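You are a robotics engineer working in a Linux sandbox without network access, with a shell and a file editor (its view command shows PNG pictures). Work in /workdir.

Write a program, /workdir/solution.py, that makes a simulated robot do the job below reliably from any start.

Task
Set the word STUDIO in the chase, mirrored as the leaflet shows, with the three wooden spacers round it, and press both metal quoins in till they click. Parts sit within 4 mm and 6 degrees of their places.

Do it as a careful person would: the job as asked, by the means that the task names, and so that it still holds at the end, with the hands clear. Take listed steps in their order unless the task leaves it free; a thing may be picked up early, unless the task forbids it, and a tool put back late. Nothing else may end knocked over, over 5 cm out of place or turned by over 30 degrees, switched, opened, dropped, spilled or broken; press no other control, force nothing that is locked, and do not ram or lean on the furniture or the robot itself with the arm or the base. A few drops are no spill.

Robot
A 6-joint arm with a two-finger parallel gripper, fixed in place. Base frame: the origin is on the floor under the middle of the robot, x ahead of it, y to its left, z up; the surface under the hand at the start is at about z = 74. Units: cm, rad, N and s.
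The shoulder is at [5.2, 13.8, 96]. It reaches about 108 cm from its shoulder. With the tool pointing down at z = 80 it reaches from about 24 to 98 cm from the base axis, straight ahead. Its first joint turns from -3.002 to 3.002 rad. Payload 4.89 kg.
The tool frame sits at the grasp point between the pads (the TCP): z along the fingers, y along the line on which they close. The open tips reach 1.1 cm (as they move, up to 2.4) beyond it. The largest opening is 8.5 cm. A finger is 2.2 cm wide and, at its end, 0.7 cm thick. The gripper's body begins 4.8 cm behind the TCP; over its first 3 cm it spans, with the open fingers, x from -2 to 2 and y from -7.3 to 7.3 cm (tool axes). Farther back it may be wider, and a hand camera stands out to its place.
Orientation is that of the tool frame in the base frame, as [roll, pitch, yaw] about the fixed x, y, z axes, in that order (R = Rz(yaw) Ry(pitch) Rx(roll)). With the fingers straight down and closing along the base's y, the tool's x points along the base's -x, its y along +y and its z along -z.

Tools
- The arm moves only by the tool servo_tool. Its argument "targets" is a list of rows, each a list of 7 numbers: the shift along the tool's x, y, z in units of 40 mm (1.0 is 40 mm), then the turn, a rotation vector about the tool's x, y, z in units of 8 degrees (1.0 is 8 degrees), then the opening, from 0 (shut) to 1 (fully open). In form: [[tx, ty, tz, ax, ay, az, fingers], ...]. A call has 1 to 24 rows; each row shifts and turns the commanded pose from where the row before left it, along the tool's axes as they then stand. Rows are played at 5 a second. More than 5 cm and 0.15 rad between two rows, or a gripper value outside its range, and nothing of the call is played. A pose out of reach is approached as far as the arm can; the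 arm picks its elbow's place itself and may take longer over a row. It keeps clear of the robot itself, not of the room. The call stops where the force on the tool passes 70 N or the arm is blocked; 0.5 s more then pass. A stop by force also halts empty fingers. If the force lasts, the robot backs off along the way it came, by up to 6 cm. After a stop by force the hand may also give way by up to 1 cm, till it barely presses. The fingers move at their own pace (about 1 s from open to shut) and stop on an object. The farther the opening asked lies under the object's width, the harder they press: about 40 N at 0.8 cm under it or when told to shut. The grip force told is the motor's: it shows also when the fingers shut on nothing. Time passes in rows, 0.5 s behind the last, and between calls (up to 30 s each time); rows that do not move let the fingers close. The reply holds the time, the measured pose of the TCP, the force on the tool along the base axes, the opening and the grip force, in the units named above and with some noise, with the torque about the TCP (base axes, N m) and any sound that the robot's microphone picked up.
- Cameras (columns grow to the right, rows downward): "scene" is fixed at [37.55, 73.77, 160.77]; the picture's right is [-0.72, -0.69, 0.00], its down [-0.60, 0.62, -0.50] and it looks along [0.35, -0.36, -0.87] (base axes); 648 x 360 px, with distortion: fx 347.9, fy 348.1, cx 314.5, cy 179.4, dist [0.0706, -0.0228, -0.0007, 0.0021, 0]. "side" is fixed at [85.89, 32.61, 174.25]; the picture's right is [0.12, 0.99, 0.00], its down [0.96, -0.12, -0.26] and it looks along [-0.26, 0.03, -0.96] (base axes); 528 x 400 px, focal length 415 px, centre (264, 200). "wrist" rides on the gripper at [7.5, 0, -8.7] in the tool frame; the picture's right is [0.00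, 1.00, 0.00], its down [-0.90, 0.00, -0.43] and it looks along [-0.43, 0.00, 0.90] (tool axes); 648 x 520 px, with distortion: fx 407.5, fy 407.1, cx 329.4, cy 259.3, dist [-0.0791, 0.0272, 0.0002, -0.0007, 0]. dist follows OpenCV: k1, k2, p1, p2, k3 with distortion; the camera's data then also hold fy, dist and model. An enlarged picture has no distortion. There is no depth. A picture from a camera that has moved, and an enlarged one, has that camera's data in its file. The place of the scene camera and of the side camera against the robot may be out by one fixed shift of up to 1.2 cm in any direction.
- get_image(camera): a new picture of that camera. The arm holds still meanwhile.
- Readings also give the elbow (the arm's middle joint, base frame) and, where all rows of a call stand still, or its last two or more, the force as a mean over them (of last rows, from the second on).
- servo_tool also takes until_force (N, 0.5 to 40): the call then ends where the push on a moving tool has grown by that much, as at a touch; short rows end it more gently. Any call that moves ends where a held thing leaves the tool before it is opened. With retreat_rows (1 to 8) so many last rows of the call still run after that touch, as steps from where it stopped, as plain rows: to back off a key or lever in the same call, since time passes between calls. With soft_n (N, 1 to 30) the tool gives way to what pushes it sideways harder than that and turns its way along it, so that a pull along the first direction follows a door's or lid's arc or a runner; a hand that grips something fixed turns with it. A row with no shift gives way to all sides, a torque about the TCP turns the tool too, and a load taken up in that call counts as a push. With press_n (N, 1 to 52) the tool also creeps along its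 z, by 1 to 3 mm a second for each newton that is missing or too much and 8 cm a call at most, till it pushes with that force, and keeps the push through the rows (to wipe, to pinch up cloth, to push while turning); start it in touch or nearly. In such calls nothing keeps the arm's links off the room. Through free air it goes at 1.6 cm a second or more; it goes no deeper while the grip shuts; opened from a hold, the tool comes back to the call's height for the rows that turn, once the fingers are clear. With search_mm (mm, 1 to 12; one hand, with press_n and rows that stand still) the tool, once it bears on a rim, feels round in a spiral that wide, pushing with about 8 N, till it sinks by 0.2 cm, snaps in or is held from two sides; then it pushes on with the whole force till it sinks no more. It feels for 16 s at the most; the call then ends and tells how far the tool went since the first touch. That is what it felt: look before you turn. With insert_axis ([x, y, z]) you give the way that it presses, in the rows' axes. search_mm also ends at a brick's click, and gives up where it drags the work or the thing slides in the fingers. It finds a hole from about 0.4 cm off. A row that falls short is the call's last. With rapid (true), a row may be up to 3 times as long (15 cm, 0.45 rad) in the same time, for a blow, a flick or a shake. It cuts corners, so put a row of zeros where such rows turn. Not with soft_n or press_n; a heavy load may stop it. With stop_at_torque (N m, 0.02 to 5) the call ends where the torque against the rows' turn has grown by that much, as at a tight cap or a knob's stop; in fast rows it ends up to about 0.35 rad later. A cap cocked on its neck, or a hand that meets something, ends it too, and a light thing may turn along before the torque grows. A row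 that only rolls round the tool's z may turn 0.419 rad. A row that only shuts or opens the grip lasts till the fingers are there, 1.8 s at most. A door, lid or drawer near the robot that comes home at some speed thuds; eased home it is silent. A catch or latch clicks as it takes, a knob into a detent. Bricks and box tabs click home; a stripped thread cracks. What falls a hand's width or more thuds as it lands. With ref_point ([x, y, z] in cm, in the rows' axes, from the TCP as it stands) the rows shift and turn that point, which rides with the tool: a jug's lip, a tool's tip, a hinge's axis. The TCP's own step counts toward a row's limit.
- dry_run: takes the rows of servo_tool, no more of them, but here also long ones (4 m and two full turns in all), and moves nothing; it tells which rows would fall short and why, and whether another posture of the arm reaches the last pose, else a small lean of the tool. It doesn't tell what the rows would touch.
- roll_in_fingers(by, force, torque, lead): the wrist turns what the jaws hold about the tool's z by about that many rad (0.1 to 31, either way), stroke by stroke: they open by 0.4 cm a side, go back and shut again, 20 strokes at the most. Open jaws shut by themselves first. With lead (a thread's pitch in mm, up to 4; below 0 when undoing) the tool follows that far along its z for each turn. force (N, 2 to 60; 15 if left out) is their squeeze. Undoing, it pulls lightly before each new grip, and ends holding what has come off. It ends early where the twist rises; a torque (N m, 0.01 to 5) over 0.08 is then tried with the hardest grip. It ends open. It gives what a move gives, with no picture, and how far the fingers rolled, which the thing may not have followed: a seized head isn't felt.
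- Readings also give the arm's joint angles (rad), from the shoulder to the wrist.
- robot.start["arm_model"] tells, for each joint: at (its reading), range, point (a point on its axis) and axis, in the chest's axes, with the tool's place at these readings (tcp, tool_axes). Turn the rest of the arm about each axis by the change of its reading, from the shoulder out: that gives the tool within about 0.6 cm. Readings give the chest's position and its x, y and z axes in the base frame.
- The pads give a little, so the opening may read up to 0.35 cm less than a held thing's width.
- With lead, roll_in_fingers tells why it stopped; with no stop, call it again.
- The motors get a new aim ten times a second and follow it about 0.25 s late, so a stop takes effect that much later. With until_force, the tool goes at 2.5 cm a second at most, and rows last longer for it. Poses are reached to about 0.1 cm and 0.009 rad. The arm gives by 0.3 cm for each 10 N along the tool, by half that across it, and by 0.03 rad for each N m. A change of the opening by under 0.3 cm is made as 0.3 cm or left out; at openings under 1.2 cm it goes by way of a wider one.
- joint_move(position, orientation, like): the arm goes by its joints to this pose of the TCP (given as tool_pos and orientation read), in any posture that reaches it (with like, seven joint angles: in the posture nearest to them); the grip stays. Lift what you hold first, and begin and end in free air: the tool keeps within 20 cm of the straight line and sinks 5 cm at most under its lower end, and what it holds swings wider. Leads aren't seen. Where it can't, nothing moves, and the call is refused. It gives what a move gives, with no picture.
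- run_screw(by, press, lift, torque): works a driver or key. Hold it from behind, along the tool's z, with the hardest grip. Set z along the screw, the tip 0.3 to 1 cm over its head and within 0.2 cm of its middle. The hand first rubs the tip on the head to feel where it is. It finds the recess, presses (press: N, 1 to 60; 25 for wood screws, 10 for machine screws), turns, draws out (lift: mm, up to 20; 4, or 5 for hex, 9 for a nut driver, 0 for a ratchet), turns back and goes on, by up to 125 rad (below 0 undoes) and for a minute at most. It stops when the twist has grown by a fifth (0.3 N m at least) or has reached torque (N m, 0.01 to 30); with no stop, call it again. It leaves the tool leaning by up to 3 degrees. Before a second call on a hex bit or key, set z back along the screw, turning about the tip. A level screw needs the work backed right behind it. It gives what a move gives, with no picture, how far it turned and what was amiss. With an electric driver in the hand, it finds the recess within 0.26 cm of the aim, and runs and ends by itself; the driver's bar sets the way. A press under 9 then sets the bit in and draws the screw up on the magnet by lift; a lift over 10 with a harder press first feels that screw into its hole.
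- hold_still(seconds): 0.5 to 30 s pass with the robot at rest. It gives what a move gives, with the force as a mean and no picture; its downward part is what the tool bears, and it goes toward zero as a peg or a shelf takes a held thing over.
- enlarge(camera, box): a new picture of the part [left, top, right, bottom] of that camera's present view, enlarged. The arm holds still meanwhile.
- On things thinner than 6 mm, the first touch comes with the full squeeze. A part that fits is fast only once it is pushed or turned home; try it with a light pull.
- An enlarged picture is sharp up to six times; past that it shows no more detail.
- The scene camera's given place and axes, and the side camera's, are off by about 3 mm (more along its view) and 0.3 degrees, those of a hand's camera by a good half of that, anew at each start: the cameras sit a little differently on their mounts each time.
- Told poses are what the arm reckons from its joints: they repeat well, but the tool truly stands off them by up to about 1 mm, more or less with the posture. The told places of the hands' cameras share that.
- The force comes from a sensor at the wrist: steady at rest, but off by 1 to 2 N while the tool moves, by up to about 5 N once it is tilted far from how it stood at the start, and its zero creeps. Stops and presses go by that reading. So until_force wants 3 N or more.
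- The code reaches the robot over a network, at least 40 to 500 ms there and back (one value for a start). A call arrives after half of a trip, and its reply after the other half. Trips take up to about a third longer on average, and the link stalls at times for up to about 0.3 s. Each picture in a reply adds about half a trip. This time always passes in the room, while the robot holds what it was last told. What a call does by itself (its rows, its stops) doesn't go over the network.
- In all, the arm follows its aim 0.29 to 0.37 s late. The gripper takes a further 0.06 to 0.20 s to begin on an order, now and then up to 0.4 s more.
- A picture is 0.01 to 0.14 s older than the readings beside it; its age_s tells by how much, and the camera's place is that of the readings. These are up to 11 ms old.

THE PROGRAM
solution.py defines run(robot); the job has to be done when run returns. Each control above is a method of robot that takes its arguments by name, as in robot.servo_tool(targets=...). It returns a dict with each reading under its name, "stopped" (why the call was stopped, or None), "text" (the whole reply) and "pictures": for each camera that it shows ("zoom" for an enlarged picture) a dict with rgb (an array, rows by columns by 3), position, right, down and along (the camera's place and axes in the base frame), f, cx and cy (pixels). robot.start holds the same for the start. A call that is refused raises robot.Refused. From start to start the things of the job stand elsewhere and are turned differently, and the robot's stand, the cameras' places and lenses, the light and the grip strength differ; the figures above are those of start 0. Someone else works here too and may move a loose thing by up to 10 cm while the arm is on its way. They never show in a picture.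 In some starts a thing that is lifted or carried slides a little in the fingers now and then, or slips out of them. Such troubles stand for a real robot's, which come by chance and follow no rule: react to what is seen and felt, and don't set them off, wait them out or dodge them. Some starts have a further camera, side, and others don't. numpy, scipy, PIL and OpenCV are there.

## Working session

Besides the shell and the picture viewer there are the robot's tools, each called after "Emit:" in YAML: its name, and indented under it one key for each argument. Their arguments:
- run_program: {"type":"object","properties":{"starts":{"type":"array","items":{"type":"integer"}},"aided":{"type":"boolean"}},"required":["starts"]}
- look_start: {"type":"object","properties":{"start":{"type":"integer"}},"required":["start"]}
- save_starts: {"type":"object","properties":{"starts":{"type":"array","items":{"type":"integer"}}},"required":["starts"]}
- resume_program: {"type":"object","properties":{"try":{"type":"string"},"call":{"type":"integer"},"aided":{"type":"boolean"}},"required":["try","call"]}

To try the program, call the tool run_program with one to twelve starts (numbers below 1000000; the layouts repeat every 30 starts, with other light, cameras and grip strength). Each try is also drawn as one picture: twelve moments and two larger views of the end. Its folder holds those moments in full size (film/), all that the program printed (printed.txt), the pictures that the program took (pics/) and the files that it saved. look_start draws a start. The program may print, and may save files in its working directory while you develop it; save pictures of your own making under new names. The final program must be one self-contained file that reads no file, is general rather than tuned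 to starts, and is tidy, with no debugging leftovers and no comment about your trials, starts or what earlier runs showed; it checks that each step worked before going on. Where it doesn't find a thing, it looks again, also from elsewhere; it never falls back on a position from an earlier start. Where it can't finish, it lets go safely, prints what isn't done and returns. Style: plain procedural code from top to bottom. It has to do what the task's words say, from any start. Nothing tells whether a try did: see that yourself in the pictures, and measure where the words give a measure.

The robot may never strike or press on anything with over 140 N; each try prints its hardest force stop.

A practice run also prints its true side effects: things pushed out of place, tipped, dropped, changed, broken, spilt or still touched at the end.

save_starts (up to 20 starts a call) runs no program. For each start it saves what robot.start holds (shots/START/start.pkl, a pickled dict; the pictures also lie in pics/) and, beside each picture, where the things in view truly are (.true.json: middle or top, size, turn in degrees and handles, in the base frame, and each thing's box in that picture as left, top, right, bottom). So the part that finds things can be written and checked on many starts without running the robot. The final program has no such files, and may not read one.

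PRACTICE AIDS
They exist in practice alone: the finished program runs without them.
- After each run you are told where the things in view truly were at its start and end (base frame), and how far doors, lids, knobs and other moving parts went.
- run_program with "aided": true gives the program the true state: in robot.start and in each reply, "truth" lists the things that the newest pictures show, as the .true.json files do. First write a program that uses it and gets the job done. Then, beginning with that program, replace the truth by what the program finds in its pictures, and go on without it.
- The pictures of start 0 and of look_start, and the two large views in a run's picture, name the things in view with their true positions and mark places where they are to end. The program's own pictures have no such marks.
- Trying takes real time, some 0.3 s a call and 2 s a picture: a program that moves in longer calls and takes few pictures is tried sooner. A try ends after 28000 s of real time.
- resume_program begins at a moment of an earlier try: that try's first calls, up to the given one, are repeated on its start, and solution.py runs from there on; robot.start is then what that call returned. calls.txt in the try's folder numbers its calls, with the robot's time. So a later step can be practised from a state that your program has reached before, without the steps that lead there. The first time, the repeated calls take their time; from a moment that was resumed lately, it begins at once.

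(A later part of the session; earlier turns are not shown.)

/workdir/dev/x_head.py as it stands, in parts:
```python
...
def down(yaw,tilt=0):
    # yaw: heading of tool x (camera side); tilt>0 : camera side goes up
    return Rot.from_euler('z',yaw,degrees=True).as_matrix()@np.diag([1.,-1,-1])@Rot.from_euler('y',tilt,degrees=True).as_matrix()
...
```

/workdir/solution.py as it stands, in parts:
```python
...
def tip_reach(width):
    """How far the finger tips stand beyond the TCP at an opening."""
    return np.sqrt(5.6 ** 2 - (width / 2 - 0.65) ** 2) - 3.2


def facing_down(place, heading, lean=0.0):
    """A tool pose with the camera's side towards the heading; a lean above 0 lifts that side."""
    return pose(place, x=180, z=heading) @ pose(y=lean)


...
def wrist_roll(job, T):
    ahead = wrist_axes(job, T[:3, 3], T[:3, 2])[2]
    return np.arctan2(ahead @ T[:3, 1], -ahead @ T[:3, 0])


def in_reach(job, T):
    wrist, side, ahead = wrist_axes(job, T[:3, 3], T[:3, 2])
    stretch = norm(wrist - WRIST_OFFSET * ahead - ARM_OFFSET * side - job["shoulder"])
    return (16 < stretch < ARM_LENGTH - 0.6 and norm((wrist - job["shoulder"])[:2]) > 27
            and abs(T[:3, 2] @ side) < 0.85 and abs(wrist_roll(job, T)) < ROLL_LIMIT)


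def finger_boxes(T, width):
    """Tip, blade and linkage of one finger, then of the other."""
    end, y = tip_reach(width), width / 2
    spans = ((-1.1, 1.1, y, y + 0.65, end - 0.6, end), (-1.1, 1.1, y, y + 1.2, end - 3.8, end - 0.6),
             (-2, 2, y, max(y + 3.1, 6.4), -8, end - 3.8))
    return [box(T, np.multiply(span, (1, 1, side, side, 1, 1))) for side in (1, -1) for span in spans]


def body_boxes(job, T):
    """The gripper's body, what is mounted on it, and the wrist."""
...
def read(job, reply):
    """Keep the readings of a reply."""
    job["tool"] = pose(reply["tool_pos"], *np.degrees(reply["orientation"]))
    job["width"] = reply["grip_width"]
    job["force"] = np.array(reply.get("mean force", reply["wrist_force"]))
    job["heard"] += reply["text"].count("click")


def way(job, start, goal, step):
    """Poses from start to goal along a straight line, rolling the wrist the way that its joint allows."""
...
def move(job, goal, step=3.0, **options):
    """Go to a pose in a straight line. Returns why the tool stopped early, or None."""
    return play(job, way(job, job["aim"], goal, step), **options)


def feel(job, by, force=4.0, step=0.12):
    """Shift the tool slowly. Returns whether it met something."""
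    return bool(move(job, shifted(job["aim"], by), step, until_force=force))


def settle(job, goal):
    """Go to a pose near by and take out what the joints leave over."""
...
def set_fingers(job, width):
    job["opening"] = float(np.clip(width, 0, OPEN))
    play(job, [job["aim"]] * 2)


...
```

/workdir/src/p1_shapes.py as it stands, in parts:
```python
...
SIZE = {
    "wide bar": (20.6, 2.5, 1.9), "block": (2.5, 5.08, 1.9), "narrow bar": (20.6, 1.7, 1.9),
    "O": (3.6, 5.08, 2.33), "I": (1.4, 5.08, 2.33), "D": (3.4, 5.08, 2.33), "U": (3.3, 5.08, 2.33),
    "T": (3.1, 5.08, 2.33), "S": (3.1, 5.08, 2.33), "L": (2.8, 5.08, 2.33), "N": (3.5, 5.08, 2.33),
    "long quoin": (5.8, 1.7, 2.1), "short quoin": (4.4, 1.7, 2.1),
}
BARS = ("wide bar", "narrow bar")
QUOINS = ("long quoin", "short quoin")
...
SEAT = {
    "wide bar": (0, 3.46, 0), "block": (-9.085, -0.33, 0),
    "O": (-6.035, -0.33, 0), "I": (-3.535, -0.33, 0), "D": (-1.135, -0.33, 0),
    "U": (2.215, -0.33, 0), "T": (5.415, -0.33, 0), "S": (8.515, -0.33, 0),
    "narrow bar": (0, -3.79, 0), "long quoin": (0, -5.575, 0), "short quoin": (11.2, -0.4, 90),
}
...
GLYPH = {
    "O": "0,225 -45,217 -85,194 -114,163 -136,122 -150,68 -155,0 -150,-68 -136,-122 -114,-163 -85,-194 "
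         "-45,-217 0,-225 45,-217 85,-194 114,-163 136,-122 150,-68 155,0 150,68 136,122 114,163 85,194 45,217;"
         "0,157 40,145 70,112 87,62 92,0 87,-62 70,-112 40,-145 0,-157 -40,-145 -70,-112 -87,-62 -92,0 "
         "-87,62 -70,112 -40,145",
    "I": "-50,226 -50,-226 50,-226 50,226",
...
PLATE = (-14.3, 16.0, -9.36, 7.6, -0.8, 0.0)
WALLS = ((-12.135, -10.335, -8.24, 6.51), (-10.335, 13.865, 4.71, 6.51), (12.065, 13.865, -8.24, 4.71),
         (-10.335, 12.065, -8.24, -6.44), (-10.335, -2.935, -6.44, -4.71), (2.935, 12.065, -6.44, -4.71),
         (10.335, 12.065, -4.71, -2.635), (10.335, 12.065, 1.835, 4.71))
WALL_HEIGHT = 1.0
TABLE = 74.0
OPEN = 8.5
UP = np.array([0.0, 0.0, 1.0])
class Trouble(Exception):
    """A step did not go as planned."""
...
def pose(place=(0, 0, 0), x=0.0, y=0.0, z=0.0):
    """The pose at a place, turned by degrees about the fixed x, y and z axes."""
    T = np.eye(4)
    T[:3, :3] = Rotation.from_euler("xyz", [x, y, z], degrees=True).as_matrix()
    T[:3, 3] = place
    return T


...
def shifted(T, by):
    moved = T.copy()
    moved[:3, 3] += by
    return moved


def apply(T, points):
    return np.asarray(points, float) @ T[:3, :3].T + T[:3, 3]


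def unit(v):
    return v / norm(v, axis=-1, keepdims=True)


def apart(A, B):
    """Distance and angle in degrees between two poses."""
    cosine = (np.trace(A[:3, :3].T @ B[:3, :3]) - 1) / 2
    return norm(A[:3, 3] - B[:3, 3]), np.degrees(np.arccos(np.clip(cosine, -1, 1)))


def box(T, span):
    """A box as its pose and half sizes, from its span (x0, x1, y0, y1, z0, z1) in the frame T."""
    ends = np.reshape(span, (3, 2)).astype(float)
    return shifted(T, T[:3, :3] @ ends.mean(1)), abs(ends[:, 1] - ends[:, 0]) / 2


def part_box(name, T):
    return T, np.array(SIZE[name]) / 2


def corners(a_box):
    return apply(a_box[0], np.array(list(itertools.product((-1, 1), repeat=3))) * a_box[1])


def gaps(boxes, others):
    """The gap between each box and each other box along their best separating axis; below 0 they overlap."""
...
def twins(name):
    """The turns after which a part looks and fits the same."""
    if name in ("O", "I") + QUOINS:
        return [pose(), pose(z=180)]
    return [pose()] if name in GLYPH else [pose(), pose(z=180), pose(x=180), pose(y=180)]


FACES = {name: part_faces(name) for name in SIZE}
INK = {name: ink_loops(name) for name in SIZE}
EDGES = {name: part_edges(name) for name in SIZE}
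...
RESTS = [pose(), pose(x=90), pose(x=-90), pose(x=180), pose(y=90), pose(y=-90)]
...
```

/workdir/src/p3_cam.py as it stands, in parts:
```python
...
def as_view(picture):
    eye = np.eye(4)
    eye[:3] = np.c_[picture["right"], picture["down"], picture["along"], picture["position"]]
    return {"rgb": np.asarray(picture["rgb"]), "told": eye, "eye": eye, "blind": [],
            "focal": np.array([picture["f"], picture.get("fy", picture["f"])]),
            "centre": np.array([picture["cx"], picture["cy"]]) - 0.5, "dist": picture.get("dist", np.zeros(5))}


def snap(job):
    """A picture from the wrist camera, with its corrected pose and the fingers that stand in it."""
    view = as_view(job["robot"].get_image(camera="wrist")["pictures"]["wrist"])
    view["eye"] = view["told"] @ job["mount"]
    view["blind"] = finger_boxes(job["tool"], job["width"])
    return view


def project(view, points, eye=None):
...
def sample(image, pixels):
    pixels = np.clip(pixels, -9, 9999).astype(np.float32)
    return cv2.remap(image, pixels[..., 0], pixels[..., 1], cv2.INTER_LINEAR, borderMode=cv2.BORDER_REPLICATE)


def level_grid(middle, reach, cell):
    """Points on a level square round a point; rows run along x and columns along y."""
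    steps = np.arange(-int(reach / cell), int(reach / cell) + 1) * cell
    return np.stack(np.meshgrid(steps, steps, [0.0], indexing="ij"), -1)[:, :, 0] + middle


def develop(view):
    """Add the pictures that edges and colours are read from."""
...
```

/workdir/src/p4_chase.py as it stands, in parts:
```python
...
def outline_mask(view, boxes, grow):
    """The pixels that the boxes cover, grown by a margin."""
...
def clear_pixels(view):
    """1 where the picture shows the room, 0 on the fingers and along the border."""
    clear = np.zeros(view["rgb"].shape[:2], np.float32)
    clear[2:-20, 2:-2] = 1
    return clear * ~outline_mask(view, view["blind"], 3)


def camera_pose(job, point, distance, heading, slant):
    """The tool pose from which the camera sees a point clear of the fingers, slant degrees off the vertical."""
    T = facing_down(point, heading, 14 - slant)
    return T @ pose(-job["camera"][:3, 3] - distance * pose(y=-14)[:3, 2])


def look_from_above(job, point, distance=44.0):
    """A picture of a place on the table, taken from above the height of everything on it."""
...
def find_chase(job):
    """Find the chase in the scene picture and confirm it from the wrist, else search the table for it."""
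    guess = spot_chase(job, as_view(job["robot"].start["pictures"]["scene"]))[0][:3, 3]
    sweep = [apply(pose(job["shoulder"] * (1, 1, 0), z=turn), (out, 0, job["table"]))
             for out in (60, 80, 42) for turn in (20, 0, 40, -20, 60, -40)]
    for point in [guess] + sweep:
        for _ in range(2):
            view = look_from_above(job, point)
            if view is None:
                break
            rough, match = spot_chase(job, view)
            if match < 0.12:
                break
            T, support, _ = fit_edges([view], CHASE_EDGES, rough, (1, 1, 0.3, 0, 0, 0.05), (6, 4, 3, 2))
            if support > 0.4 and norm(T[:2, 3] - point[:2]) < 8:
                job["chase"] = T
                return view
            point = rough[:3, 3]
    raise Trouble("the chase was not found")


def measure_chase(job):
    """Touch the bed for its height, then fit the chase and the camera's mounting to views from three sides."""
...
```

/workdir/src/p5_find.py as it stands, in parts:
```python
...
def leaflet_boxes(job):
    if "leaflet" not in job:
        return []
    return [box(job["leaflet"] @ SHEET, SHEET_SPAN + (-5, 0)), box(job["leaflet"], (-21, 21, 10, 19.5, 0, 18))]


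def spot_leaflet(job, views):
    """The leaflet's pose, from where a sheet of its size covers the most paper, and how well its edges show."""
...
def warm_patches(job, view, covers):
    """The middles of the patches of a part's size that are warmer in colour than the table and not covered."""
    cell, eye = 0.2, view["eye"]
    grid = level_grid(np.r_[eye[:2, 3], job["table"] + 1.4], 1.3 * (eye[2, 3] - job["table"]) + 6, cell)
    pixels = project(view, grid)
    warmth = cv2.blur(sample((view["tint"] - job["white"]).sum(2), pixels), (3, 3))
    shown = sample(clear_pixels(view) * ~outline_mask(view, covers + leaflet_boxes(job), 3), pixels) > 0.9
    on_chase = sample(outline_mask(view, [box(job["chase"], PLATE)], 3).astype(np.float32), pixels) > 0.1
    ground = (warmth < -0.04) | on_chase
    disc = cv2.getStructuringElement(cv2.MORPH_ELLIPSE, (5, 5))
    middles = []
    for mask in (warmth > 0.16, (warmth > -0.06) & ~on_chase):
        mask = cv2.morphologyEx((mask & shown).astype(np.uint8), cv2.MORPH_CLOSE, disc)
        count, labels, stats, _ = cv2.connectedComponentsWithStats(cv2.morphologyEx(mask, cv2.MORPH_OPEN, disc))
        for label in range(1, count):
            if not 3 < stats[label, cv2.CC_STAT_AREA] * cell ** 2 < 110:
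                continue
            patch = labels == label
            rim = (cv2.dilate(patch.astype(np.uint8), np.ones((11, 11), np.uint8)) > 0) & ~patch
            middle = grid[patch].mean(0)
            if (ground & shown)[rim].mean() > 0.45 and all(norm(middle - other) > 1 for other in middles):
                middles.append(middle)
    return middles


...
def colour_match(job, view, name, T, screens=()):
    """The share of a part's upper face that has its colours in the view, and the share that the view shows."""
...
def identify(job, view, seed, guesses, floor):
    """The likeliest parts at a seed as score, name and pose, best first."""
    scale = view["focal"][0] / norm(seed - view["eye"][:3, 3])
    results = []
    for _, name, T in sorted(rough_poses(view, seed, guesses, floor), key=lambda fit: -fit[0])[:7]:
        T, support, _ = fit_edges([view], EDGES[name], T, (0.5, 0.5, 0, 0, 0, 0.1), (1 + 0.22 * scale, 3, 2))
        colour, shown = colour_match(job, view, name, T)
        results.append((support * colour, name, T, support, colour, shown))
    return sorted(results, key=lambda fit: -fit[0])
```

```bash
cd /workdir && python3 - <<'E'
p='src/p5_find.py'; s=open(p).read()
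s=s.replace('''            if (ground & shown)[rim].mean() > 0.45 and all(norm(middle - other) > 1 for other in middles):
                middles.append(middle)''','''            whole = framed[rim].mean() > 0.93 and (ground | ~shown)[rim].mean() > 0.6
            if whole and all(norm(middle - other) > 1 for other in middles):
                middles.append(middle)''')
s=s.replace('''    shown = sample(clear_pixels(view) * ~outline_mask(view, covers + leaflet_boxes(job), 3), pixels) > 0.9
    on_chase = sample(outline_mask(view, [box(job["chase"], PLATE)], 3).astype(np.float32), pixels) > 0.1
''','''    masks = clear_pixels(view), outline_mask(view, covers, 3), outline_mask(view, [box(job["chase"], PLATE)], 3)
    framed, covered, on_chase = (sample(mask.astype(np.float32), pixels) > 0.5 for mask in masks)
    framed[[0, -1]] = framed[:, [0, -1]] = False
    shown = framed & ~covered
''')
s=s.replace('''        results.append((support * colour, name, T, support, colour, shown))
    return sorted(results, key=lambda fit: -fit[0])

''','''        results.append((support * np.sqrt(colour * shown), name, T))
    return results


def take_stock(job, views, wanted=None):
    """Note where the loose parts in the views lie. Returns those that were placed anew."""
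    covers = leaflet_boxes(job) + [part_box(name, job["parts"][name]) for name in job["done"]]
    covers += held_boxes(job, job["tool"])
    loose = [name for name in SIZE if name not in job["done"] and name != job["held"]]
    guesses = [(name, rest) for name in loose for rest in rests(name)[:None if name == wanted else 1]]
    settled = [T[:2, 3] for name, T in job["parts"].items() if name != wanted]
    results = []
    for view in views:
        for seed in warm_patches(job, view, covers):
            if all(norm(seed[:2] - place) > 0.9 for place in settled):
                fits = identify(job, view, seed, guesses, job["table"])
                settled += [T[:2, 3] for score, _, T in fits if score > 0.8]
                results += fits
    placed = {}
    for score, name, T in sorted(results, key=lambda fit: -fit[0]):
        taken = [part_box(*item) for item in placed.items()]
        if score > 0.55 and name not in placed and (not taken or gaps([part_box(name, T)], taken).min() > -0.4):
            placed[name] = T
    job["parts"].update(placed)
    return placed


def survey(job, distance):
    """Look at the table all round the chase, and find the leaflet and the parts."""
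    spots = ((-26, -5), (-26, 18), (0, 14), (26, 18), (26, -5), (0, -7))
    views = [look_from_above(job, apply(job["chase"], (x, y, 0)), distance) for x, y in spots]
    views = [view for view in views if view]
    leaflet, support = spot_leaflet(job, views)
    if support > 0.3:
        job["leaflet"] = leaflet
    return views


def look_closely(job, name, T, away_from=None):
    """A near picture of a part, from the side that takes the least turning or, if given, far from a tool pose."""
    options = [camera_pose(job, T[:3, 3], distance + 10 * (name in BARS), heading, slant)
               for distance, slant in ((20, 16), (20, 3), (24, 28), (30, 5), (36, 25), (40, 38))
               for heading in range(0, 360, 30)]
    for first in range(0, len(options), 12):
        ring = sorted(options[first:first + 12], key=lambda tool: apart(tool, job["aim"])[1])
        for tool in ring if away_from is None else ring[::-1]:
            if room(job, [tool], OPEN) > 1.5:
                travel(job, tool, OPEN)
                return snap(job)
    raise Trouble(f"there is no way to look at the {name}")


def search(job, name, near):
    """Look for a part round the place where it was last, then all over the table."""
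    for distance in (36, 48) if near is not None else ():
        view = look_from_above(job, near, distance)
        if view and name in take_stock(job, [view], name):
            return
    for distance in (44, 52):
        job["parts"] = {other: job["parts"][other] for other in job["done"]}
        if name in take_stock(job, survey(job, distance), name):
            return
    raise Trouble(f"the {name} was not found")


def locate(job, name):
    """The pose of a loose part, confirmed by a near picture."""
    near = None
    for _ in range(5):
        if name not in job["parts"]:
            search(job, name, near)
        before = job["parts"][name]
        near = before[:3, 3]
        view = look_closely(job, name, before)
        del job["parts"][name]
        if name in take_stock(job, [view], name) and apart(job["parts"][name], before)[0] < 2:
            return job["parts"][name]
    raise Trouble(f"the {name} could not be made out")

''')
s=s.replace('"""The likeliest parts at a seed as score, name and pose, best first."""','"""The likeliest parts at a seed, each as score, name and pose."""')
open(p,'w').write(s)
p='src/p1_shapes.py'; s=open(p).read()
s=s.replace('''FACES = {name''','''def rests(name):
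    """The ways a part can lie that differ, the usual one first."""
    if name in QUOINS:
        return [RESTS[i] for i in (1, 0, 3, 4)]
    return RESTS if name in GLYPH else [RESTS[i] for i in (0, 1, 4)][:2 if name in BARS else 3]


FACES = {name''')
open(p,'w').write(s)
p='src/p3_cam.py'; s=open(p).read()
s=s.replace('''    view["blind"] = finger_boxes(job["tool"], job["width"])
    return view''','''    view["blind"] = finger_boxes(job["tool"], job["width"])
    return develop(view)''')
open(p,'w').write(s)
p='src/p4_chase.py'; s=open(p).read()
s=s.replace('''                job["chase"] = T
                return view''','''                bed = project(view, apply(T, level_grid(np.zeros(3), 4, 0.5)))
                job["chase"], job["white"] = T, np.median(sample(view["tint"], bed), axis=(0, 1))
                return''')
open(p,'w').write(s)
E
cat > src/p6_plan.py <<'E'
# ---------------------------------------------------------------- keeping clear

def obstacles(job, but=None):
    boxes = [box(pose(job["table"] * UP), (-200, 200, -200, 200, -10, 0))] + leaflet_boxes(job)
    if "chase" in job:
        boxes += [box(job["chase"], span) for span in [PLATE] + [wall + (0, WALL_HEIGHT) for wall in WALLS]]
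    return boxes + [part_box(name, T) for name, T in job["parts"].items() if name != but]


def held_boxes(job, tool):
    return [part_box(job["held"], tool @ inv(job["grip"]))] if job["held"] else []


def room(job, poses, width, but=None, loaded=False):
    """The least gap between the hand at these poses and all things but one; -inf where it can't reach."""
    if not all(in_reach(job, T) for T in poses):
        return -np.inf
    hand = [part for T in poses for part in finger_boxes(T, width) + body_boxes(job, T) + loaded * held_boxes(job, T)]
    return gaps(hand, obstacles(job, but)).min()


def travel(job, goal, opening=None):
    """Go up, across and down to a pose by the lowest way that is clear, setting the fingers on the way across."""
    start = job["aim"]
    widths = {job["width"], job["width"] if opening is None else opening}
    for rise, pull in itertools.product((0, 1, 2, 3, 5, 8, 12, 17, 23, 30), (0, 12, 25)):
        level = min(start[2, 3], goal[2, 3]) + rise
        first, last = (shifted(T, max(0, level - T[2, 3]) * UP) for T in (start, goal))
        across = way(job, first, last, 3.0)
        if pull:
            middle = across[len(across) // 2]
            middle = shifted(middle, pull * unit((job["shoulder"] - middle[:3, 3]) * (1, 1, 0)))
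            across = way(job, first, middle, 3.0) + way(job, middle, last, 3.0)
        if all(room(job, poses, width, loaded=True) > 0.7 for poses in ([first, last], across) for width in widths):
            break
    else:
        raise Trouble("there is no clear way")
    stopped = first[2, 3] > start[2, 3] and move(job, first)
    job["opening"] = job["opening"] if opening is None else opening
    stopped = stopped or play(job, across + [last])
    stopped = stopped or (last[2, 3] > goal[2, 3] and move(job, goal))
    if stopped or apart(job["tool"], goal)[0] > 0.8:
        raise Trouble(f"the arm stopped on its way ({stopped or 'it fell short'})")


# ---------------------------------------------------------------- choosing grips
# A grip is the tool's pose in the frame of the part.

def span_of(name, grip):
    """The size of a part between the pads."""
    return SIZE[name][np.argmax(abs(grip[:3, 1]))]


def seat_of(name):
    x, y, turn = SEAT[name]
    return pose((x, y, SIZE[name][2] / 2), z=turn)


def uprightness(name, T):
    """1 for a part that is the right way up, 0 for one on its side, -1 for one upside down."""
    return round(max((T @ twin)[2, 2] for twin in twins(name)))


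def seating_grips(name):
    """Shallow grips with which a part can go into its place, the fingers clear of the walls and its neighbours."""
    if name in QUOINS:
        x, y, tips, headings = 0, -0.45, 1.25, (-90, 90)
    elif name in BARS:
        x, y, tips, headings = 2.0, 0, 1.3 if name == "narrow bar" else 1.2, (0,)
    else:
        x, y, tips, headings = 0.6 * (name == "I"), 0, 1.2, (0, 180)
    grips = [facing_down((x, y, tips - SIZE[name][2] / 2), heading) for heading in headings]
    return [shifted(grip, tip_reach(span_of(name, grip)) * UP) for grip in grips]


def backed(T, by):
    return T @ pose((0, 0, -by))


def opening_for(job, name, T, grip):
    """An opening with which the hand can come to a grip on a part at T, or None."""
    tool, width = T @ grip, span_of(name, grip)
    if tool[2, 2] < -0.5 and room(job, [tool], width, name) > 0.15:
        for spare in (1.8, 0.9):
            if room(job, [tool, backed(tool, 2), backed(tool, 4)], width + spare, name) > 0.2:
                return width + spare
    return None


def plan_seating(job, name, T):
    """The pose, grip and opening with which a part can go straight into the chase, or None."""
    options = [(T @ twin, grip) for twin in twins(name) for grip in seating_grips(name)]
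    roll = wrist_roll(job, job["aim"])
    for twin, grip in sorted(options, key=lambda option: abs(wrist_roll(job, option[0] @ option[1]) - roll)):
        opening = opening_for(job, name, twin, grip)
        if opening:
            return twin, grip, opening
    return None


def shifting_grips(job, name, T):
    """Grips to move a part with, as grip, opening and the way it will lie; first those that turn it more upright."""
    level = inv(max(RESTS, key=lambda rest: (T @ inv(rest))[2, 2]))
    options = []
    for heading, roll in itertools.product((0, 90, 180, 270), (0, 90, -90)):
        frame = level @ pose(z=heading)
        rest = pose(y=roll) @ inv(frame)
        _, width, height = abs(frame[:3, :3].T) @ SIZE[name]
        if width > 6.5 or (roll and uprightness(name, rest) <= uprightness(name, T)):
            continue
        leans = {0: (0, 15, -15, 30, -30, 45, -40, 55), 90: (50, 45, 55), -90: (-40, -45, -35)}[roll]
        cants = (0,) if roll else (0, 8, -8, 16, -16, 24, -24)
        offsets = (0, 3, -3, 6, -6) if name in BARS else (0,)
        for lean, cant, offset, short in itertools.product(leans, cants, offsets, (-0.3, 0.2, 0.5)):
            grip = frame @ facing_down((offset, 0, max(0, height / 2 - 1.8)), 0, lean) @ pose(x=cant)
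            cost = abs(lean) + 4 * abs(cant) + 10 * abs(offset) + 30 * short - 1000 * abs(roll)
            options.append((cost, backed(grip, tip_reach(width) + short), rest))
    for _, grip, rest in sorted(options, key=lambda option: option[0]):
        opening = opening_for(job, name, T, grip)
        if opening:
            yield grip, opening, rest


def free_place(job, name, grip, rest, near):
    """A pose on the table, near the given one, where a part can be put down and taken up again in a better way."""
    spots = level_grid(job["chase"][:3, 3], 48, 3.0).reshape(-1, 3)
    spots[:, 2] = job["table"] + abs(rest[2, :3]) @ SIZE[name] / 2
    spots = [spot for spot in spots if cv2.pointPolygonTest(job["area"], spot[:2].tolist(), True) > 0
             and 42 < norm((spot - job["shoulder"])[:2]) < 85]
    others = obstacles(job, name)[1:]
    roll = wrist_roll(job, near @ grip)
    for spot in sorted(spots, key=lambda spot: norm(spot - near[:3, 3])):
        poses = [pose(spot, z=turn) @ rest for turn in range(0, 360, 20)]
        poses = [T for T, gap in zip(poses, gaps([part_box(name, T) for T in poses], others).min(1)) if gap > 2.5]
        for T in sorted(poses, key=lambda T: abs(wrist_roll(job, T @ grip) - roll)):
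            if not opening_for(job, name, T, grip):
                continue
            if uprightness(name, T) == 1:
                if plan_seating(job, name, T):
                    return T
            elif uprightness(name, next(shifting_grips(job, name, T), [rest])[-1]) > uprightness(name, T):
                return T
    return None


E
cat > src/p7_work.py <<'E'
# ---------------------------------------------------------------- handling a part

def check_hold(job):
    if abs(job["width"] - span_of(job["held"], job["grip"])) > 0.45:
        raise Trouble(f"the {job['held']} is not between the fingers")


def pick(job, name, T, grip, opening):
    tool = T @ grip
    travel(job, backed(tool, 3.5), opening)
    if move(job, tool, 0.4, until_force=5):
        move(job, backed(job["aim"], 3))
        raise Trouble(f"the fingers met something over the {name}")
    set_fingers(job, span_of(name, grip) - 0.9)
    closing = inv(T) @ job["tool"]
    job["held"], job["grip"] = name, shifted(grip, (closing - grip)[:3, 3] * (abs(grip[:3, 1]) < 0.7))
    del job["parts"][name]
    check_hold(job)
    move(job, shifted(job["aim"], 1.5 * UP), 0.7)
    check_hold(job)


def let_go(job, spare):
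    """Open the fingers by a little and draw the hand back."""
    job["parts"][job["held"]] = job["tool"] @ inv(job["grip"])
    set_fingers(job, max(job["width"], span_of(job["held"], job["grip"])) + spare)
    job["held"] = None
    move(job, backed(job["aim"], 3), 1.0)


def measure_grip(job):
    """See how the part really sits in the fingers."""
    name, view = job["held"], snap(job)
    T = job["tool"] @ inv(job["grip"])
    T, support, _ = fit_edges([view], EDGES[name], T, (0.4, 0.05, 0.15, 0.015, 0.08, 0.015), (14, 10, 7, 5, 3, 2),
                              axes=job["tool"])
    if support < 0.3:
        raise Trouble(f"the {name} has shifted in the fingers")
    job["grip"] = inv(T) @ job["tool"]
    return view


def carry(job, T):
    """Bring the held part to a pose in free air, making up for the way it sits in the fingers."""
    travel(job, T @ job["grip"])
    check_hold(job)
    view = measure_grip(job)
    settle(job, T @ job["grip"])
    return view


def put_down(job, T):
    name = job["held"]
    take_stock(job, [carry(job, shifted(T, 2 * UP))])
    if gaps([part_box(name, T)], obstacles(job)[1:]).min() < 1:
        raise Trouble("the free place is taken")
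    if not feel(job, -2.8 * UP, step=0.25):
        raise Trouble(f"the {name} did not reach the table")
    check_hold(job)
    let_go(job, 1.0)


def shift_part(job, name, T):
    """Stand a part up, or move it to where the hand can take it properly."""
    for grip, opening, rest in itertools.islice(shifting_grips(job, name, T), 12):
        place = free_place(job, name, grip, rest, T)
        if place is not None:
            pick(job, name, T, grip, opening)
            put_down(job, place)
            return
    raise Trouble(f"there is no way to take the {name}")


# ---------------------------------------------------------------- work in the chase

def in_chase(job):
    """The pose of the held part in the chase's frame."""
    return inv(job["chase"]) @ job["tool"] @ inv(job["grip"])


def grope(job, by, force=4.0, step=0.12):
    """Shift the tool along the chase's axes. Returns whether it met something."""
    met = feel(job, job["chase"][:3, :3] @ by, force, step)
    if job["held"]:
        check_hold(job)
    return met


def bring_over(job, T, height):
    """Bring the held part over a pose in the chase's frame and lower it to a height above that pose."""
    carry(job, job["chase"] @ shifted(T, 3.1 * UP))
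    if grope(job, (height - 3.1) * UP, step=0.3):
        raise Trouble(f"the {job['held']} met something on its way down")


def fingertips_to(job, x, y, height, heading):
    """Bring the shut fingers down to a place in the chase. Returns the height that their tips got to."""
    travel(job, job["chase"] @ facing_down((x, y, 4.0 + tip_reach(0)), heading), 0)
    settle(job, job["aim"])
    grope(job, (height - 4.0) * UP, step=0.25)
    return (inv(job["chase"]) @ job["tool"])[2, 3] - tip_reach(0)


def push_back(job, name, T):
    """Push a part that lies at T in the chase's frame towards the far wall till it stops."""
    edge = T[1, 3] - abs(T[1, :3]) @ SIZE[name] / 2
    if fingertips_to(job, T[0, 3], edge - 1.7, 1.2, -90) > 1.5:
        raise Trouble(f"the fingers can't get behind the {name}")
    grope(job, (0, SEAT[name][1] - T[1, 3] + 1.3, 0), 5.0, 0.2)
    T = shifted(seat_of(name), (T[0, 3] - SEAT[name][0], 0, 0))
    T[1, 3] = (inv(job["chase"]) @ job["tool"])[1, 3] + 1.1 + SIZE[name][1] / 2
    job["parts"][name] = job["chase"] @ T
    move(job, shifted(job["aim"], -0.4 * job["chase"][:3, 1]))


def seat_type(job, name):
    """Lower the block or a letter in front of its place and against its left neighbour, then push it back."""
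    entry = shifted(seat_of(name), (0.6, -1.45, 0))
    bring_over(job, entry, 0.4 if name == "block" else 1.35)
    if not grope(job, (-1.3, 0, 0)) or abs(in_chase(job)[0, 3] - SEAT[name][0]) > 0.45:
        raise Trouble(f"the {name} does not meet its neighbour where it should")
    grope(job, (0.08, 0, 0))
    if not grope(job, -1.9 * UP, step=0.2) or in_chase(job)[2, 3] - entry[2, 3] > 0.35:
        raise Trouble(f"the {name} does not reach the bed")
    T = in_chase(job)
    let_go(job, 0.5)
    push_back(job, name, T)


def seat_bar(job, name):
    """Dip a bar's left end into the chase, slide it up to the wall, and lower the rest."""
    bring_over(job, shifted(seat_of(name), (0.7, -0.5, 0)), 1.35)
    if name == "narrow bar":
        if not grope(job, (0, 1.1, 0)):
            raise Trouble("the narrow bar does not meet the letters")
        grope(job, (0, -0.05, 0))
    dipped = move(job, job["aim"] @ pose(y=3.5), until_force=5)
    if dipped or not grope(job, (-1.5, 0, 0)):
        raise Trouble(f"the end of the {name} does not go in")
    T = seat_of(name)
    T[:2, 3] = in_chase(job)[:2, 3] + (0.07, 0)
    play(job, way(job, job["aim"], job["chase"] @ T @ job["grip"], 0.12), until_force=4)
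    let_go(job, 0.7)
    job["parts"][name] = job["chase"] @ T
    if name == "wide bar":
        push_back(job, name, T)


def seat_quoin(job, name):
    """Stand a quoin in the mouth of its pocket and press it in."""
    seat = seat_of(name)
    bring_over(job, seat, 1.3)
    grope(job, -1.5 * UP)
    let_go(job, 0.8)
    press_quoin(job, name)


def press_quoin(job, name):
    x, y, turn = SEAT[name]
    fingertips_to(job, x, y, 1.9, 180 - 3 * turn)
    play(job, [job["aim"]] * 10, press_n=50)
    move(job, shifted(job["aim"], 3 * UP), 1.0)
    job["parts"][name] = job["chase"] @ seat_of(name)


def check_seat(job, name):
    view = look_closely(job, name, job["parts"][name])
    screens = obstacles(job, name)[1:]
    T, support, _ = fit_edges([view], EDGES[name], job["parts"][name], (0.4, 0.4, 0.3, 0.03, 0.03, 0.05), (7, 5, 3, 2), screens=screens)
    return inv(job["chase"] @ seat_of(name)) @ T, support, colour_match(job, view, name, T, screens)


def set_part(job, name):
    for _ in range(6):
        T = locate(job, name)
        plan = plan_seating(job, name, T)
        if not plan:
            shift_part(job, name, T)
            continue
        pick(job, name, *plan)
        (seat_bar if name in BARS else seat_quoin if name in QUOINS else seat_type)(job, name)
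        check_seat(job, name)
        job["done"].append(name)
        return


def run(robot):
    start = robot.start
    job = {"robot": robot, "heard": 0, "opening": OPEN, "table": TABLE, "mount": np.eye(4), "parts": {}, "done": [],
           "held": None, "shoulder": np.add(start["chest position"], start["arm_model"]["point"][0])}
    read(job, start)
    job["aim"] = job["tool"]
    job["camera"] = inv(job["tool"]) @ as_view(start["pictures"]["wrist"])["eye"]
    find_chase(job)
    take_stock(job, survey(job, 44))
    ends = [corners(a_box)[:, :2] for a_box in obstacles(job)[1:]]
    job["area"] = cv2.convexHull(np.vstack(ends).astype(np.float32))
    measure_chase(job)
    for name in SEAT:
        set_part(job, name)
E
cat > dev/x_debug.py <<'E'


# ======== debugging wrapper (development only)
import pickle, time, traceback
_LOG=[]; _TR={}; _J=[None]; _N=[0]; _T=[0]; _STK=[]; _TR0={}
_NAME={'wide furniture bar':'wide bar','narrow furniture bar':'narrow bar','short furniture block':'block','long spring quoin':'long quoin','short spring quoin':'short quoin','leaflet':'leaflet',**{f'letter {c.lower()} block':c for c in 'OIDUTSLN'}}
def _p(T):
    return '['+' '.join(f'{v:.2f}' for v in T[:3,3])+' | '+' '.join(f'{v:.1f}' for v in Rotation.from_matrix(T[:3,:3]).as_euler('xyz',True))+']'
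def _f(v):
    if isinstance(v,np.ndarray): return _p(v) if v.shape==(4,4) else str(v.round(2))
    if isinstance(v,float): return f'{v:.2f}'
    if isinstance(v,(tuple,list)): return '('+', '.join(map(_f,v))+')' if len(v)<7 else f'<{len(v)}>'
    if isinstance(v,dict): return 'view' if 'rgb' in v else '{'+', '.join(f'{k}:{_f(x)}' for k,x in v.items())+'}'
    return str(v)
def _say(*a): print(f'{_N[0]:4d} {_T[0]:5.0f} '+'  '*len(_STK),*a)
class _Robot:
    def __init__(s,r): s.r=r; s.start=r.start; s.Refused=r.Refused
    def __getattr__(s,n):
        def call(**k):
            _N[0]+=1
            r=getattr(s.r,n)(**k); _T[0]=r.get('t',_T[0])
            if r.get('truth') and n=='get_image': _TR.update({_NAME[t['name']]:t for t in r['truth']})
            s.last=r
            return r
        return call
def _wrap(name,show=True):
    f=globals()[name]
    def g(job,*a,**k):
        _J[0]=job
        if show: _say(name,*map(_f,a))
        _STK.append(name)
        try: r=f(job,*a,**k)
        except Trouble as e:
            if not hasattr(e,'told'): e.told=1; _say('!!! TROUBLE',e)
            raise
        finally: _STK.pop()
        if r is not None and _f(r) not in('view','{}'): _say(name,'->',_f(r))
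        return r
    globals()[name]=g
for _n in 'find_chase survey measure_chase set_part locate search pick put_down shift_part seat_type seat_bar seat_quoin press_quoin push_back let_go recover fingertips_to level_bar shove finish'.split():
    if _n in globals(): _wrap(_n)
for _n in 'take_stock check_seat spot_leaflet track confirm'.split():
    if _n in globals(): _wrap(_n,False)
_play=play
def play(job,poses,**o):
    r=_play(job,poses,**o); rep=job['robot'].last
    extra=[k for k in rep if 'sound' in k or 'heard' in k]
    if o or r or extra:
        c=inv(job['chase']) if 'chase' in job else np.eye(4)
        _say('.',','.join(f'{k[:5]}={v}' for k,v in o.items()),'part' if job['held'] else 'tool',_p(c@job['tool']@inv(job['grip']) if job['held'] else c@job['tool']),'F',(c[:3,:3]@job['force']).round(1),'w',job['width'],(r or '')[:70],*[rep[k] for k in extra])
    return r
_mg=measure_grip
def measure_grip(job):
    g=job['grip']; r=_mg(job); _say('grip change (part frame)',_p(g@inv(job['grip'])),'sup',_f(_S[0])); return r
_fe=fit_edges; _S=[0]
def fit_edges(*a,**k):
    r=_fe(*a,**k); _S[0]=r[1]; return r
_id=identify
def identify(job,view,seed,*a,**k):
    r=_id(job,view,seed,*a,**k); b=sorted(r,key=lambda f:-f[0])[:3]
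    if b and (b[0][0]>0.4 or 'locate' in _STK): _say('seed',seed[:2].round(1),' '.join(f'{f[1]} {f[0]:.2f}' for f in b))
    return r
_snap=snap
def snap(job):
    v=_snap(job)
    state={k:(dict(x) if isinstance(x,dict) else list(x) if isinstance(x,list) else x) for k,x in job.items() if k!='robot'}
    _LOG.append(dict({k:v[k] for k in('told','eye','blind','focal','centre','dist')},png=cv2.imencode('.png',v['rgb'])[1],tag='/'.join(_STK),call=_N[0],truth=dict(_TR),job=state))
    _say('snap',len(_LOG)-1)
    return v
_run=run
def run(robot):
    t0=time.process_time()
    try: _run(_Robot(robot))
    except Exception: print(traceback.format_exc()[-900:])
    finally:
        pickle.dump(_LOG,open('log.pkl','wb'))
        print('END done',len(_J[0]['done']),'clicks',_J[0]['heard'],'calls',_N[0],'t',_T[0],'cpu',round(time.process_time()-t0))
E
cat > dev/mk.sh <<'E'
#!/bin/sh
cd /workdir; cat src/p*.py dev/x_debug.py "$@" > solution.py; python3 -c "import solution"
E
chmod +x dev/mk.sh; time dev/mk.sh
```

```text
real	0m0.545s
user	0m0.696s
sys	0m0.040s
```

Emit:
run_program:
  starts: [8]
  aided: true

```text
start 8: the program ran to its end; ended at 481 s after 267 calls; force stops 0; side effects: tf foot is still touched; picture: runs/011_start8/film.png
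truly, at the start (base frame, cm): wide furniture bar middle [68.0, 30.7, 74.9], turned -93.0 degrees; narrow furniture bar middle [43.2, 13.5, 74.9], turned 77.0 degrees; short furniture block middle [73.7, 47.4, 74.9], turned 123.0 degrees; letter o block middle [45.8, -3.2, 75.2], turned 112.0 degrees; letter i block middle [74.3, -20.4, 75.2], turned -81.0 degrees; letter d block middle [65.2, -9.5, 75.2], turned -24.0 degrees; letter u block middle [54.8, 42.6, 75.2], turned -166.0 degrees; letter t block middle [48.0, 61.7, 75.2], turned 161.0 degrees; letter s block middle [61.9, 39.5, 75.2], turned -165.0 degrees; short spring quoin middle [70.2, -2.3, 74.8], turned 88.0 degrees; long spring quoin middle [54.0, -5.4, 74.8], turned 26.0 degrees; letter l block middle [48.5, -12.5, 75.2], turned -92.0 degrees; leaflet middle [90.9, 11.2, 87.3], turned -87.0 degrees
truly, at the end (base frame, cm): wide furniture bar middle [61.5, 20.0, 75.7], turned -90.0 degrees; narrow furniture bar middle [54.2, 20.8, 77.0], turned 90.0 degrees; short furniture block middle [57.7, 29.1, 75.7], turned -90.0 degrees; letter o block middle [57.7, 26.0, 76.0], turned -90.0 degrees; letter i block middle [57.7, 23.5, 76.0], turned -90.0 degrees; letter d block middle [57.7, 21.1, 76.0], turned -90.0 degrees; letter u block middle [57.7, 17.8, 76.0], turned -90.0 degrees; letter t block middle [57.7, 14.6, 76.0], turned -90.0 degrees; letter s block middle [57.7, 11.5, 76.0], turned -90.0 degrees; short spring quoin middle [70.2, -2.3, 74.8], turned 88.0 degrees; long spring quoin middle [54.0, -5.4, 74.8], turned 26.0 degrees; letter n block middle [58.0, 50.0, 75.2], turned -88.0 degrees; letter l block middle [48.5, -12.5, 75.2], turned -92.0 degrees; leaflet middle [90.9, 11.2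, 87.3], turned -87.0 degrees
          . until=4.0 tool [8.55 -6.13 3.61 | -179.8 -0.2 -89.8] F [-0.1 -0.2  0. ] w 0.0 
 246   445        fingertips_to -> 1.25
 247   448        . until=5.0 tool [8.56 -3.98 3.63 | -179.8 -0.2 -89.8] F [-0.4 -1.6  0.1] w 0.0 stopped in row 14: the force on the tool changed by as much as was ask
 251   452      snap 34
 251   452    check_seat -> ([0.03 -0.06 0.21 | 0.9 -0.0 -0.1], 0.84, (0.96, 1.00))
 251   452  set_part narrow bar
 251   452    locate narrow bar
 253   455      snap 35
 253   455        seed [43.1 13.6] narrow bar 0.98 narrow bar 0.57 short quoin 0.29
 253   455      take_stock -> {narrow bar:[43.28 13.58 74.97 | 0.0 0.0 77.1]}
 253   455    locate -> [43.28 13.58 74.97 | 0.0 0.0 77.1]
 253   455    pick narrow bar [43.28 13.58 74.97 | 0.0 0.0 -102.9] [2.00 0.00 2.75 | 180.0 0.0 0.0] 3.50
 255   461      . until=5 tool [8.48 -15.15 2.89 | 179.6 0.3 -13.0] F [-0.4 -0.5  0. ] w 3.53 
 257   465    seat_bar narrow bar
 259   467      snap 36
 259   467      grip change (part frame) [0.08 0.01 -0.14 | -0.0 -2.0 -0.3] sup 0.82
 263   473      . until=4.0 part [0.66 -4.26 2.29 | 0.2 0.3 0.1] F [-0.5 -0.1 -0.5] w 1.68 
 264   475      . until=4.0 part [0.69 -3.76 2.24 | 0.0 0.3 -0.1] F [-0.4 -1.1 -0.5] w 1.68 stopped in row 8: the force on the tool changed by as much as was aske
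 265   476      . until=4.0 part [0.69 -3.75 2.22 | -0.1 0.1 -0.2] F [-0.3 -0.4 -0.5] w 1.68 
 266   477      . until=5 part [0.83 -3.76 2.17 | 0.3 -3.2 -0.2] F [ 0.  -0.5 -0.8] w 1.68 
 267   480      . until=4.0 part [-0.69 -3.78 2.10 | 0.3 -3.2 -0.2] F [-0.1 -0.5 -0.6] w 1.68 
 267   480      !!! TROUBLE the end of the narrow bar does not go in
Traceback (most recent call last):
  File "solution.py", line 1227, in run
    try: _run(_Robot(robot))
         ~~~~^^^^^^^^^^^^^^^
  File "solution.py", line 1154, in run
    set_part(job, name)
    ~~~~~~~~^^^^^^^^^^^
  File "solution.py", line 1186, in g
    try: r=f(job,*a,**k)
           ~^^^^^^^^^^^^
  File "solution.py", line 1135, in set_part
    (seat_bar if name in BARS else seat_quoin if name in QUOINS else seat_type)(job, name)
    ~~~~~~~~~~~~~~~~~~~~~~~~~~~~~~~~~~~~~~~~~~~~~~~~~~~~~~~~~~~~~~~~~~~~~~~~~~~^^^^^^^^^^^
  File "solution.py", line 1186, in g
    try: r=f(job,*a,**k)
           ~^^^^^^^^^^^^
  File "solution.py", line 1093, in seat_bar
    raise Trouble(f"the end of the {name} does not go in")
<run_path>.Trouble: the end of the narrow bar does not go in

END done 8 clicks 0 calls 267 t 480.5 cpu 16
```

```bash
cd /workdir && sed -i "s/(r or '')\[:70\]/('TOUCH' if 'as much as was' in (r or '') else (r or '')[:110])/" dev/x_debug.py && cut -c1-135 runs/011_start8/printed.txt | sed 's/stopped in row.*changed.*/T/; s/  */ /g' | sed -n '20,95p'; grep -E "grip change|check_seat" runs/011_start8/printed.txt | sed 's/  */ /g'
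```

```text
 14 22 seed [ 74.4 -20.2] I 0.82 I 0.81 long quoin 0.23
 14 22 seed [43.3 13.3] narrow bar 0.93 short quoin 0.21 wide bar 0.17
 14 22 seed [46. -3.1] O 0.82 O 0.82 D 0.62
 14 22 seed [ 48.7 -12.1] L 0.84 U 0.47 D 0.45
 14 22 seed [54.2 -5.3] long quoin 0.75 long quoin 0.50 I 0.46
 14 22 seed [54.1 -5.2] long quoin 0.78 long quoin 0.48 I 0.40
 14 22 take_stock -> {narrow bar:[43.36 13.60 74.95 | 0.0 0.0 77.3], wide bar:[68.10 30.83 74.95 | 0.0 0.0 87.1], U:[54.92 42.71 7
 14 22 measure_chase
 17 35 . until=4.0 tool [-0.05 -0.00 2.21 | 179.8 -0.1 -89.9] F [-0.1 -0.1 0.1] w 0.0 stopped in row 12: the force on the tool 
 20 40 snap 7
 22 44 snap 8
 24 46 snap 9
 26 50 snap 10
 26 50 set_part wide bar
 26 50 locate wide bar
 28 53 snap 11
 28 53 seed [68. 30.8] wide bar 0.93 block 0.67 block 0.67
 28 53 seed [58.7 66.4] long quoin 0.08 L 0.03 narrow bar 0.01
 28 53 seed [62.1 62.2] I 0.08 I 0.08 L 0.02
 28 53 seed [66.6 65.5] long quoin 0.07 I 0.04 I 0.04
 28 53 seed [74.7 63.6] long quoin 0.09 I 0.04 I 0.04
 28 53 take_stock -> {wide bar:[68.02 30.83 74.97 | 0.0 0.0 87.1]}
 28 53 locate -> [68.02 30.83 74.97 | 0.0 0.0 87.1]
 28 53 pick wide bar [68.02 30.83 74.97 | 0.0 0.0 -92.9] [2.00 0.00 2.62 | 180.0 0.0 0.0] 3.40
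 30 60 . until=5 tool [-8.67 9.91 2.69 | -179.9 -0.1 -2.9] F [-0.1 -0.1 0. ] w 3.43 
 32 63 seat_bar wide bar
 35 66 snap 12
 35 66 grip change (part frame) [0.03 -0.02 0.07 | 0.1 0.7 0.0] sup 0.85
 38 71 . until=4.0 part [0.68 2.91 2.26 | -0.1 -0.1 0.3] F [-0.1 -0.1 -0.5] w 2.48 
 39 72 . until=5 part [0.87 2.98 2.12 | 0.3 -3.8 0.3] F [ 0.2 0.2 -0.4] w 2.48 
 40 75 . until=4.0 part [-0.10 2.92 2.15 | 0.2 -3.9 0.3] F [ 1.2 -0.1 -0.7] w 2.48 stopped in row 12: the force on the tool ch
 41 78 . until=4 part [-0.05 2.95 1.03 | 0.2 0.5 -0.1] F [ 0.7 -0.4 0.4] w 2.48 
 41 78 let_go 0.70
 43 81 push_back wide bar [-0.03 2.92 0.95 | 0.0 0.0 0.0]
 43 81 fingertips_to -0.03 -0.03 1.20 -90
 48 91 . until=4.0 tool [-0.05 -0.05 3.57 | 179.9 0.0 -90.0] F [-0. 0.1 0.1] w 0.0 
 48 91 fingertips_to -> 1.21
 49 93 . until=5.0 tool [-0.01 1.08 3.55 | 179.9 0.1 -90.0] F [-0.3 -1. 0.1] w 0.0 stopped in row 9: the force on the tool
 53 98 snap 13
 53 98 check_seat -> ([-0.01 -0.01 -0.01 | -0.0 0.0 -0.1], 0.93, (0.98, 1.00))
 53 98 set_part block
 53 98 locate block
 55 101 snap 14
 55 101 seed [73.7 47.5] block 0.90 block 0.90 block 0.46
 55 101 take_stock -> {block:[73.68 47.49 74.97 | 0.0 0.0 122.5]}
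 55 101 locate -> [73.68 47.49 74.97 | 0.0 0.0 122.5]
 55 101 pick block [73.68 47.49 74.97 | 0.0 0.0 122.5] [0.00 0.00 2.32 | 180.0 0.0 0.0] 6.88
 57 107 . until=5 tool [-27.43 15.72 2.46 | -179.6 -0.1 -147.5] F [-0.1 -0.3 0.5] w 6.93 
 59 111 seat_type block
 62 118 snap 15
 62 118 grip change (part frame) [0.03 -0.01 0.20 | 0.0 1.0 0.1] sup 0.81
 67 125 . until=4.0 part [-8.52 -1.80 1.38 | -0.2 0.0 -0.2] F [-0.2 -0.2 -0.1] w 5.08 
 68 127 . until=4.0 part [-8.97 -1.79 1.37 | -0.2 -0.3 -0.1] F [ 0.3 -0.1 -0.4] w 5.08 stopped in row 7: the force on the tool 
 69 128 . until=4.0 part [-8.87 -1.75 1.38 | 0.2 0.0 -0.1] F [ 0.1 -0.2 -0.4] w 5.08 
 70 130 . until=4.0 part [-8.87 -1.72 1.17 | 0.4 0.0 -0.0] F [ 0.1 -0.2 0.1] w 5.08 stopped in row 4: the force on the tool ch
 70 130 let_go 0.50
 72 133 push_back block [-8.87 -1.72 1.17 | 0.4 0.0 -0.0]
 72 133 fingertips_to -8.87 -5.97 1.20 -90
 77 143 . until=4.0 tool [-8.86 -5.98 3.61 | 179.8 -0.1 -89.9] F [-0.4 0.1 0.4] w 0.0 
 77 143 fingertips_to -> 1.25
 78 146 . until=5.0 tool [-8.86 -4.02 3.60 | 179.8 -0.1 -89.9] F [-0.4 -1. 0.2] w 0.0 stopped in row 13: the force on the t
 82 150 snap 16
 82 150 check_seat -> ([0.09 -0.04 -0.02 | -0.1 0.0 0.2], 0.95, (0.91, 1.00))
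 82 150 set_part O
 82 150 locate O
 84 154 snap 17
 84 154 seed [45.9 -3.1] O 0.72 O 0.72 D 0.51
 84 154 take_stock -> {O:[45.85 -3.11 75.18 | 0.0 0.0 112.0]}
 84 154 locate -> [45.85 -3.11 75.18 | 0.0 0.0 112.0]
 84 154 pick O [45.85 -3.11 75.18 | 0.0 0.0 112.0] [0.00 0.00 2.11 | 180.0 0.0 0.0] 6.88
 86 160 . until=5 tool [23.22 -12.13 2.48 | 180.0 0.3 -157.8] F [-0.2 0.2 0.1] w 6.93 
 88 164 seat_type O
 92 171 snap 18
 92 171 grip change (part frame) [-0.05 -0.02 0.03 | 0.1 -0.1 -0.1] sup 0.69
 96 177 . until=4.0 part [-5.45 -1.86 2.57 | 0.3 0.1 -0.2] F [-0.2 -0.4 -0.2] w 5.08 
 97 179 . until=4.0 part [-6.02 -1.82 2.58 | 0.3 0.1 -0.2] F [0.7 0.1 0. ] w 5.08 stopped in row 8: the force on the tool chang
 35 66 grip change (part frame) [0.03 -0.02 0.07 | 0.1 0.7 0.0] sup 0.85
 53 98 check_seat -> ([-0.01 -0.01 -0.01 | -0.0 0.0 -0.1], 0.93, (0.98, 1.00))
 62 118 grip change (part frame) [0.03 -0.01 0.20 | 0.0 1.0 0.1] sup 0.81
 82 150 check_seat -> ([0.09 -0.04 -0.02 | -0.1 0.0 0.2], 0.95, (0.91, 1.00))
 92 171 grip change (part frame) [-0.05 -0.02 0.03 | 0.1 -0.1 -0.1] sup 0.69
 112 204 check_seat -> ([0.06 -0.08 0.16 | 1.5 0.1 -0.1], 0.86, (0.95, 1.00))
 121 224 grip change (part frame) [0.02 0.06 -0.00 | -0.0 -1.7 -0.2] sup 0.70
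 138 253 check_seat -> ([0.03 -0.03 0.02 | 0.7 0.3 -0.1], 0.86, (0.97, 1.00))
 147 271 grip change (part frame) [-0.02 0.03 0.06 | -0.2 -1.3 0.0] sup 0.84
 163 299 check_seat -> ([0.01 -0.06 0.14 | 0.8 0.5 -0.2], 0.87, (0.96, 1.00))
 172 317 grip change (part frame) [0.09 -0.03 0.15 | 0.6 0.5 0.2] sup 0.57
 190 347 check_seat -> ([0.05 -0.02 0.07 | 1.7 -0.0 -0.0], 0.84, (0.96, 1.00))
 199 367 grip change (part frame) [-0.00 0.00 0.05 | 0.4 1.8 0.3] sup 0.79
 220 400 check_seat -> ([0.00 -0.01 0.05 | 0.6 0.1 -0.0], 0.95, (0.96, 1.00))
 230 419 grip change (part frame) [0.05 -0.01 0.04 | 0.1 0.3 0.4] sup 0.67
 251 452 check_seat -> ([0.03 -0.06 0.21 | 0.9 -0.0 -0.1], 0.84, (0.96, 1.00))
 259 467 grip change (part frame) [0.08 0.01 -0.14 | -0.0 -2.0 -0.3] sup 0.82
```

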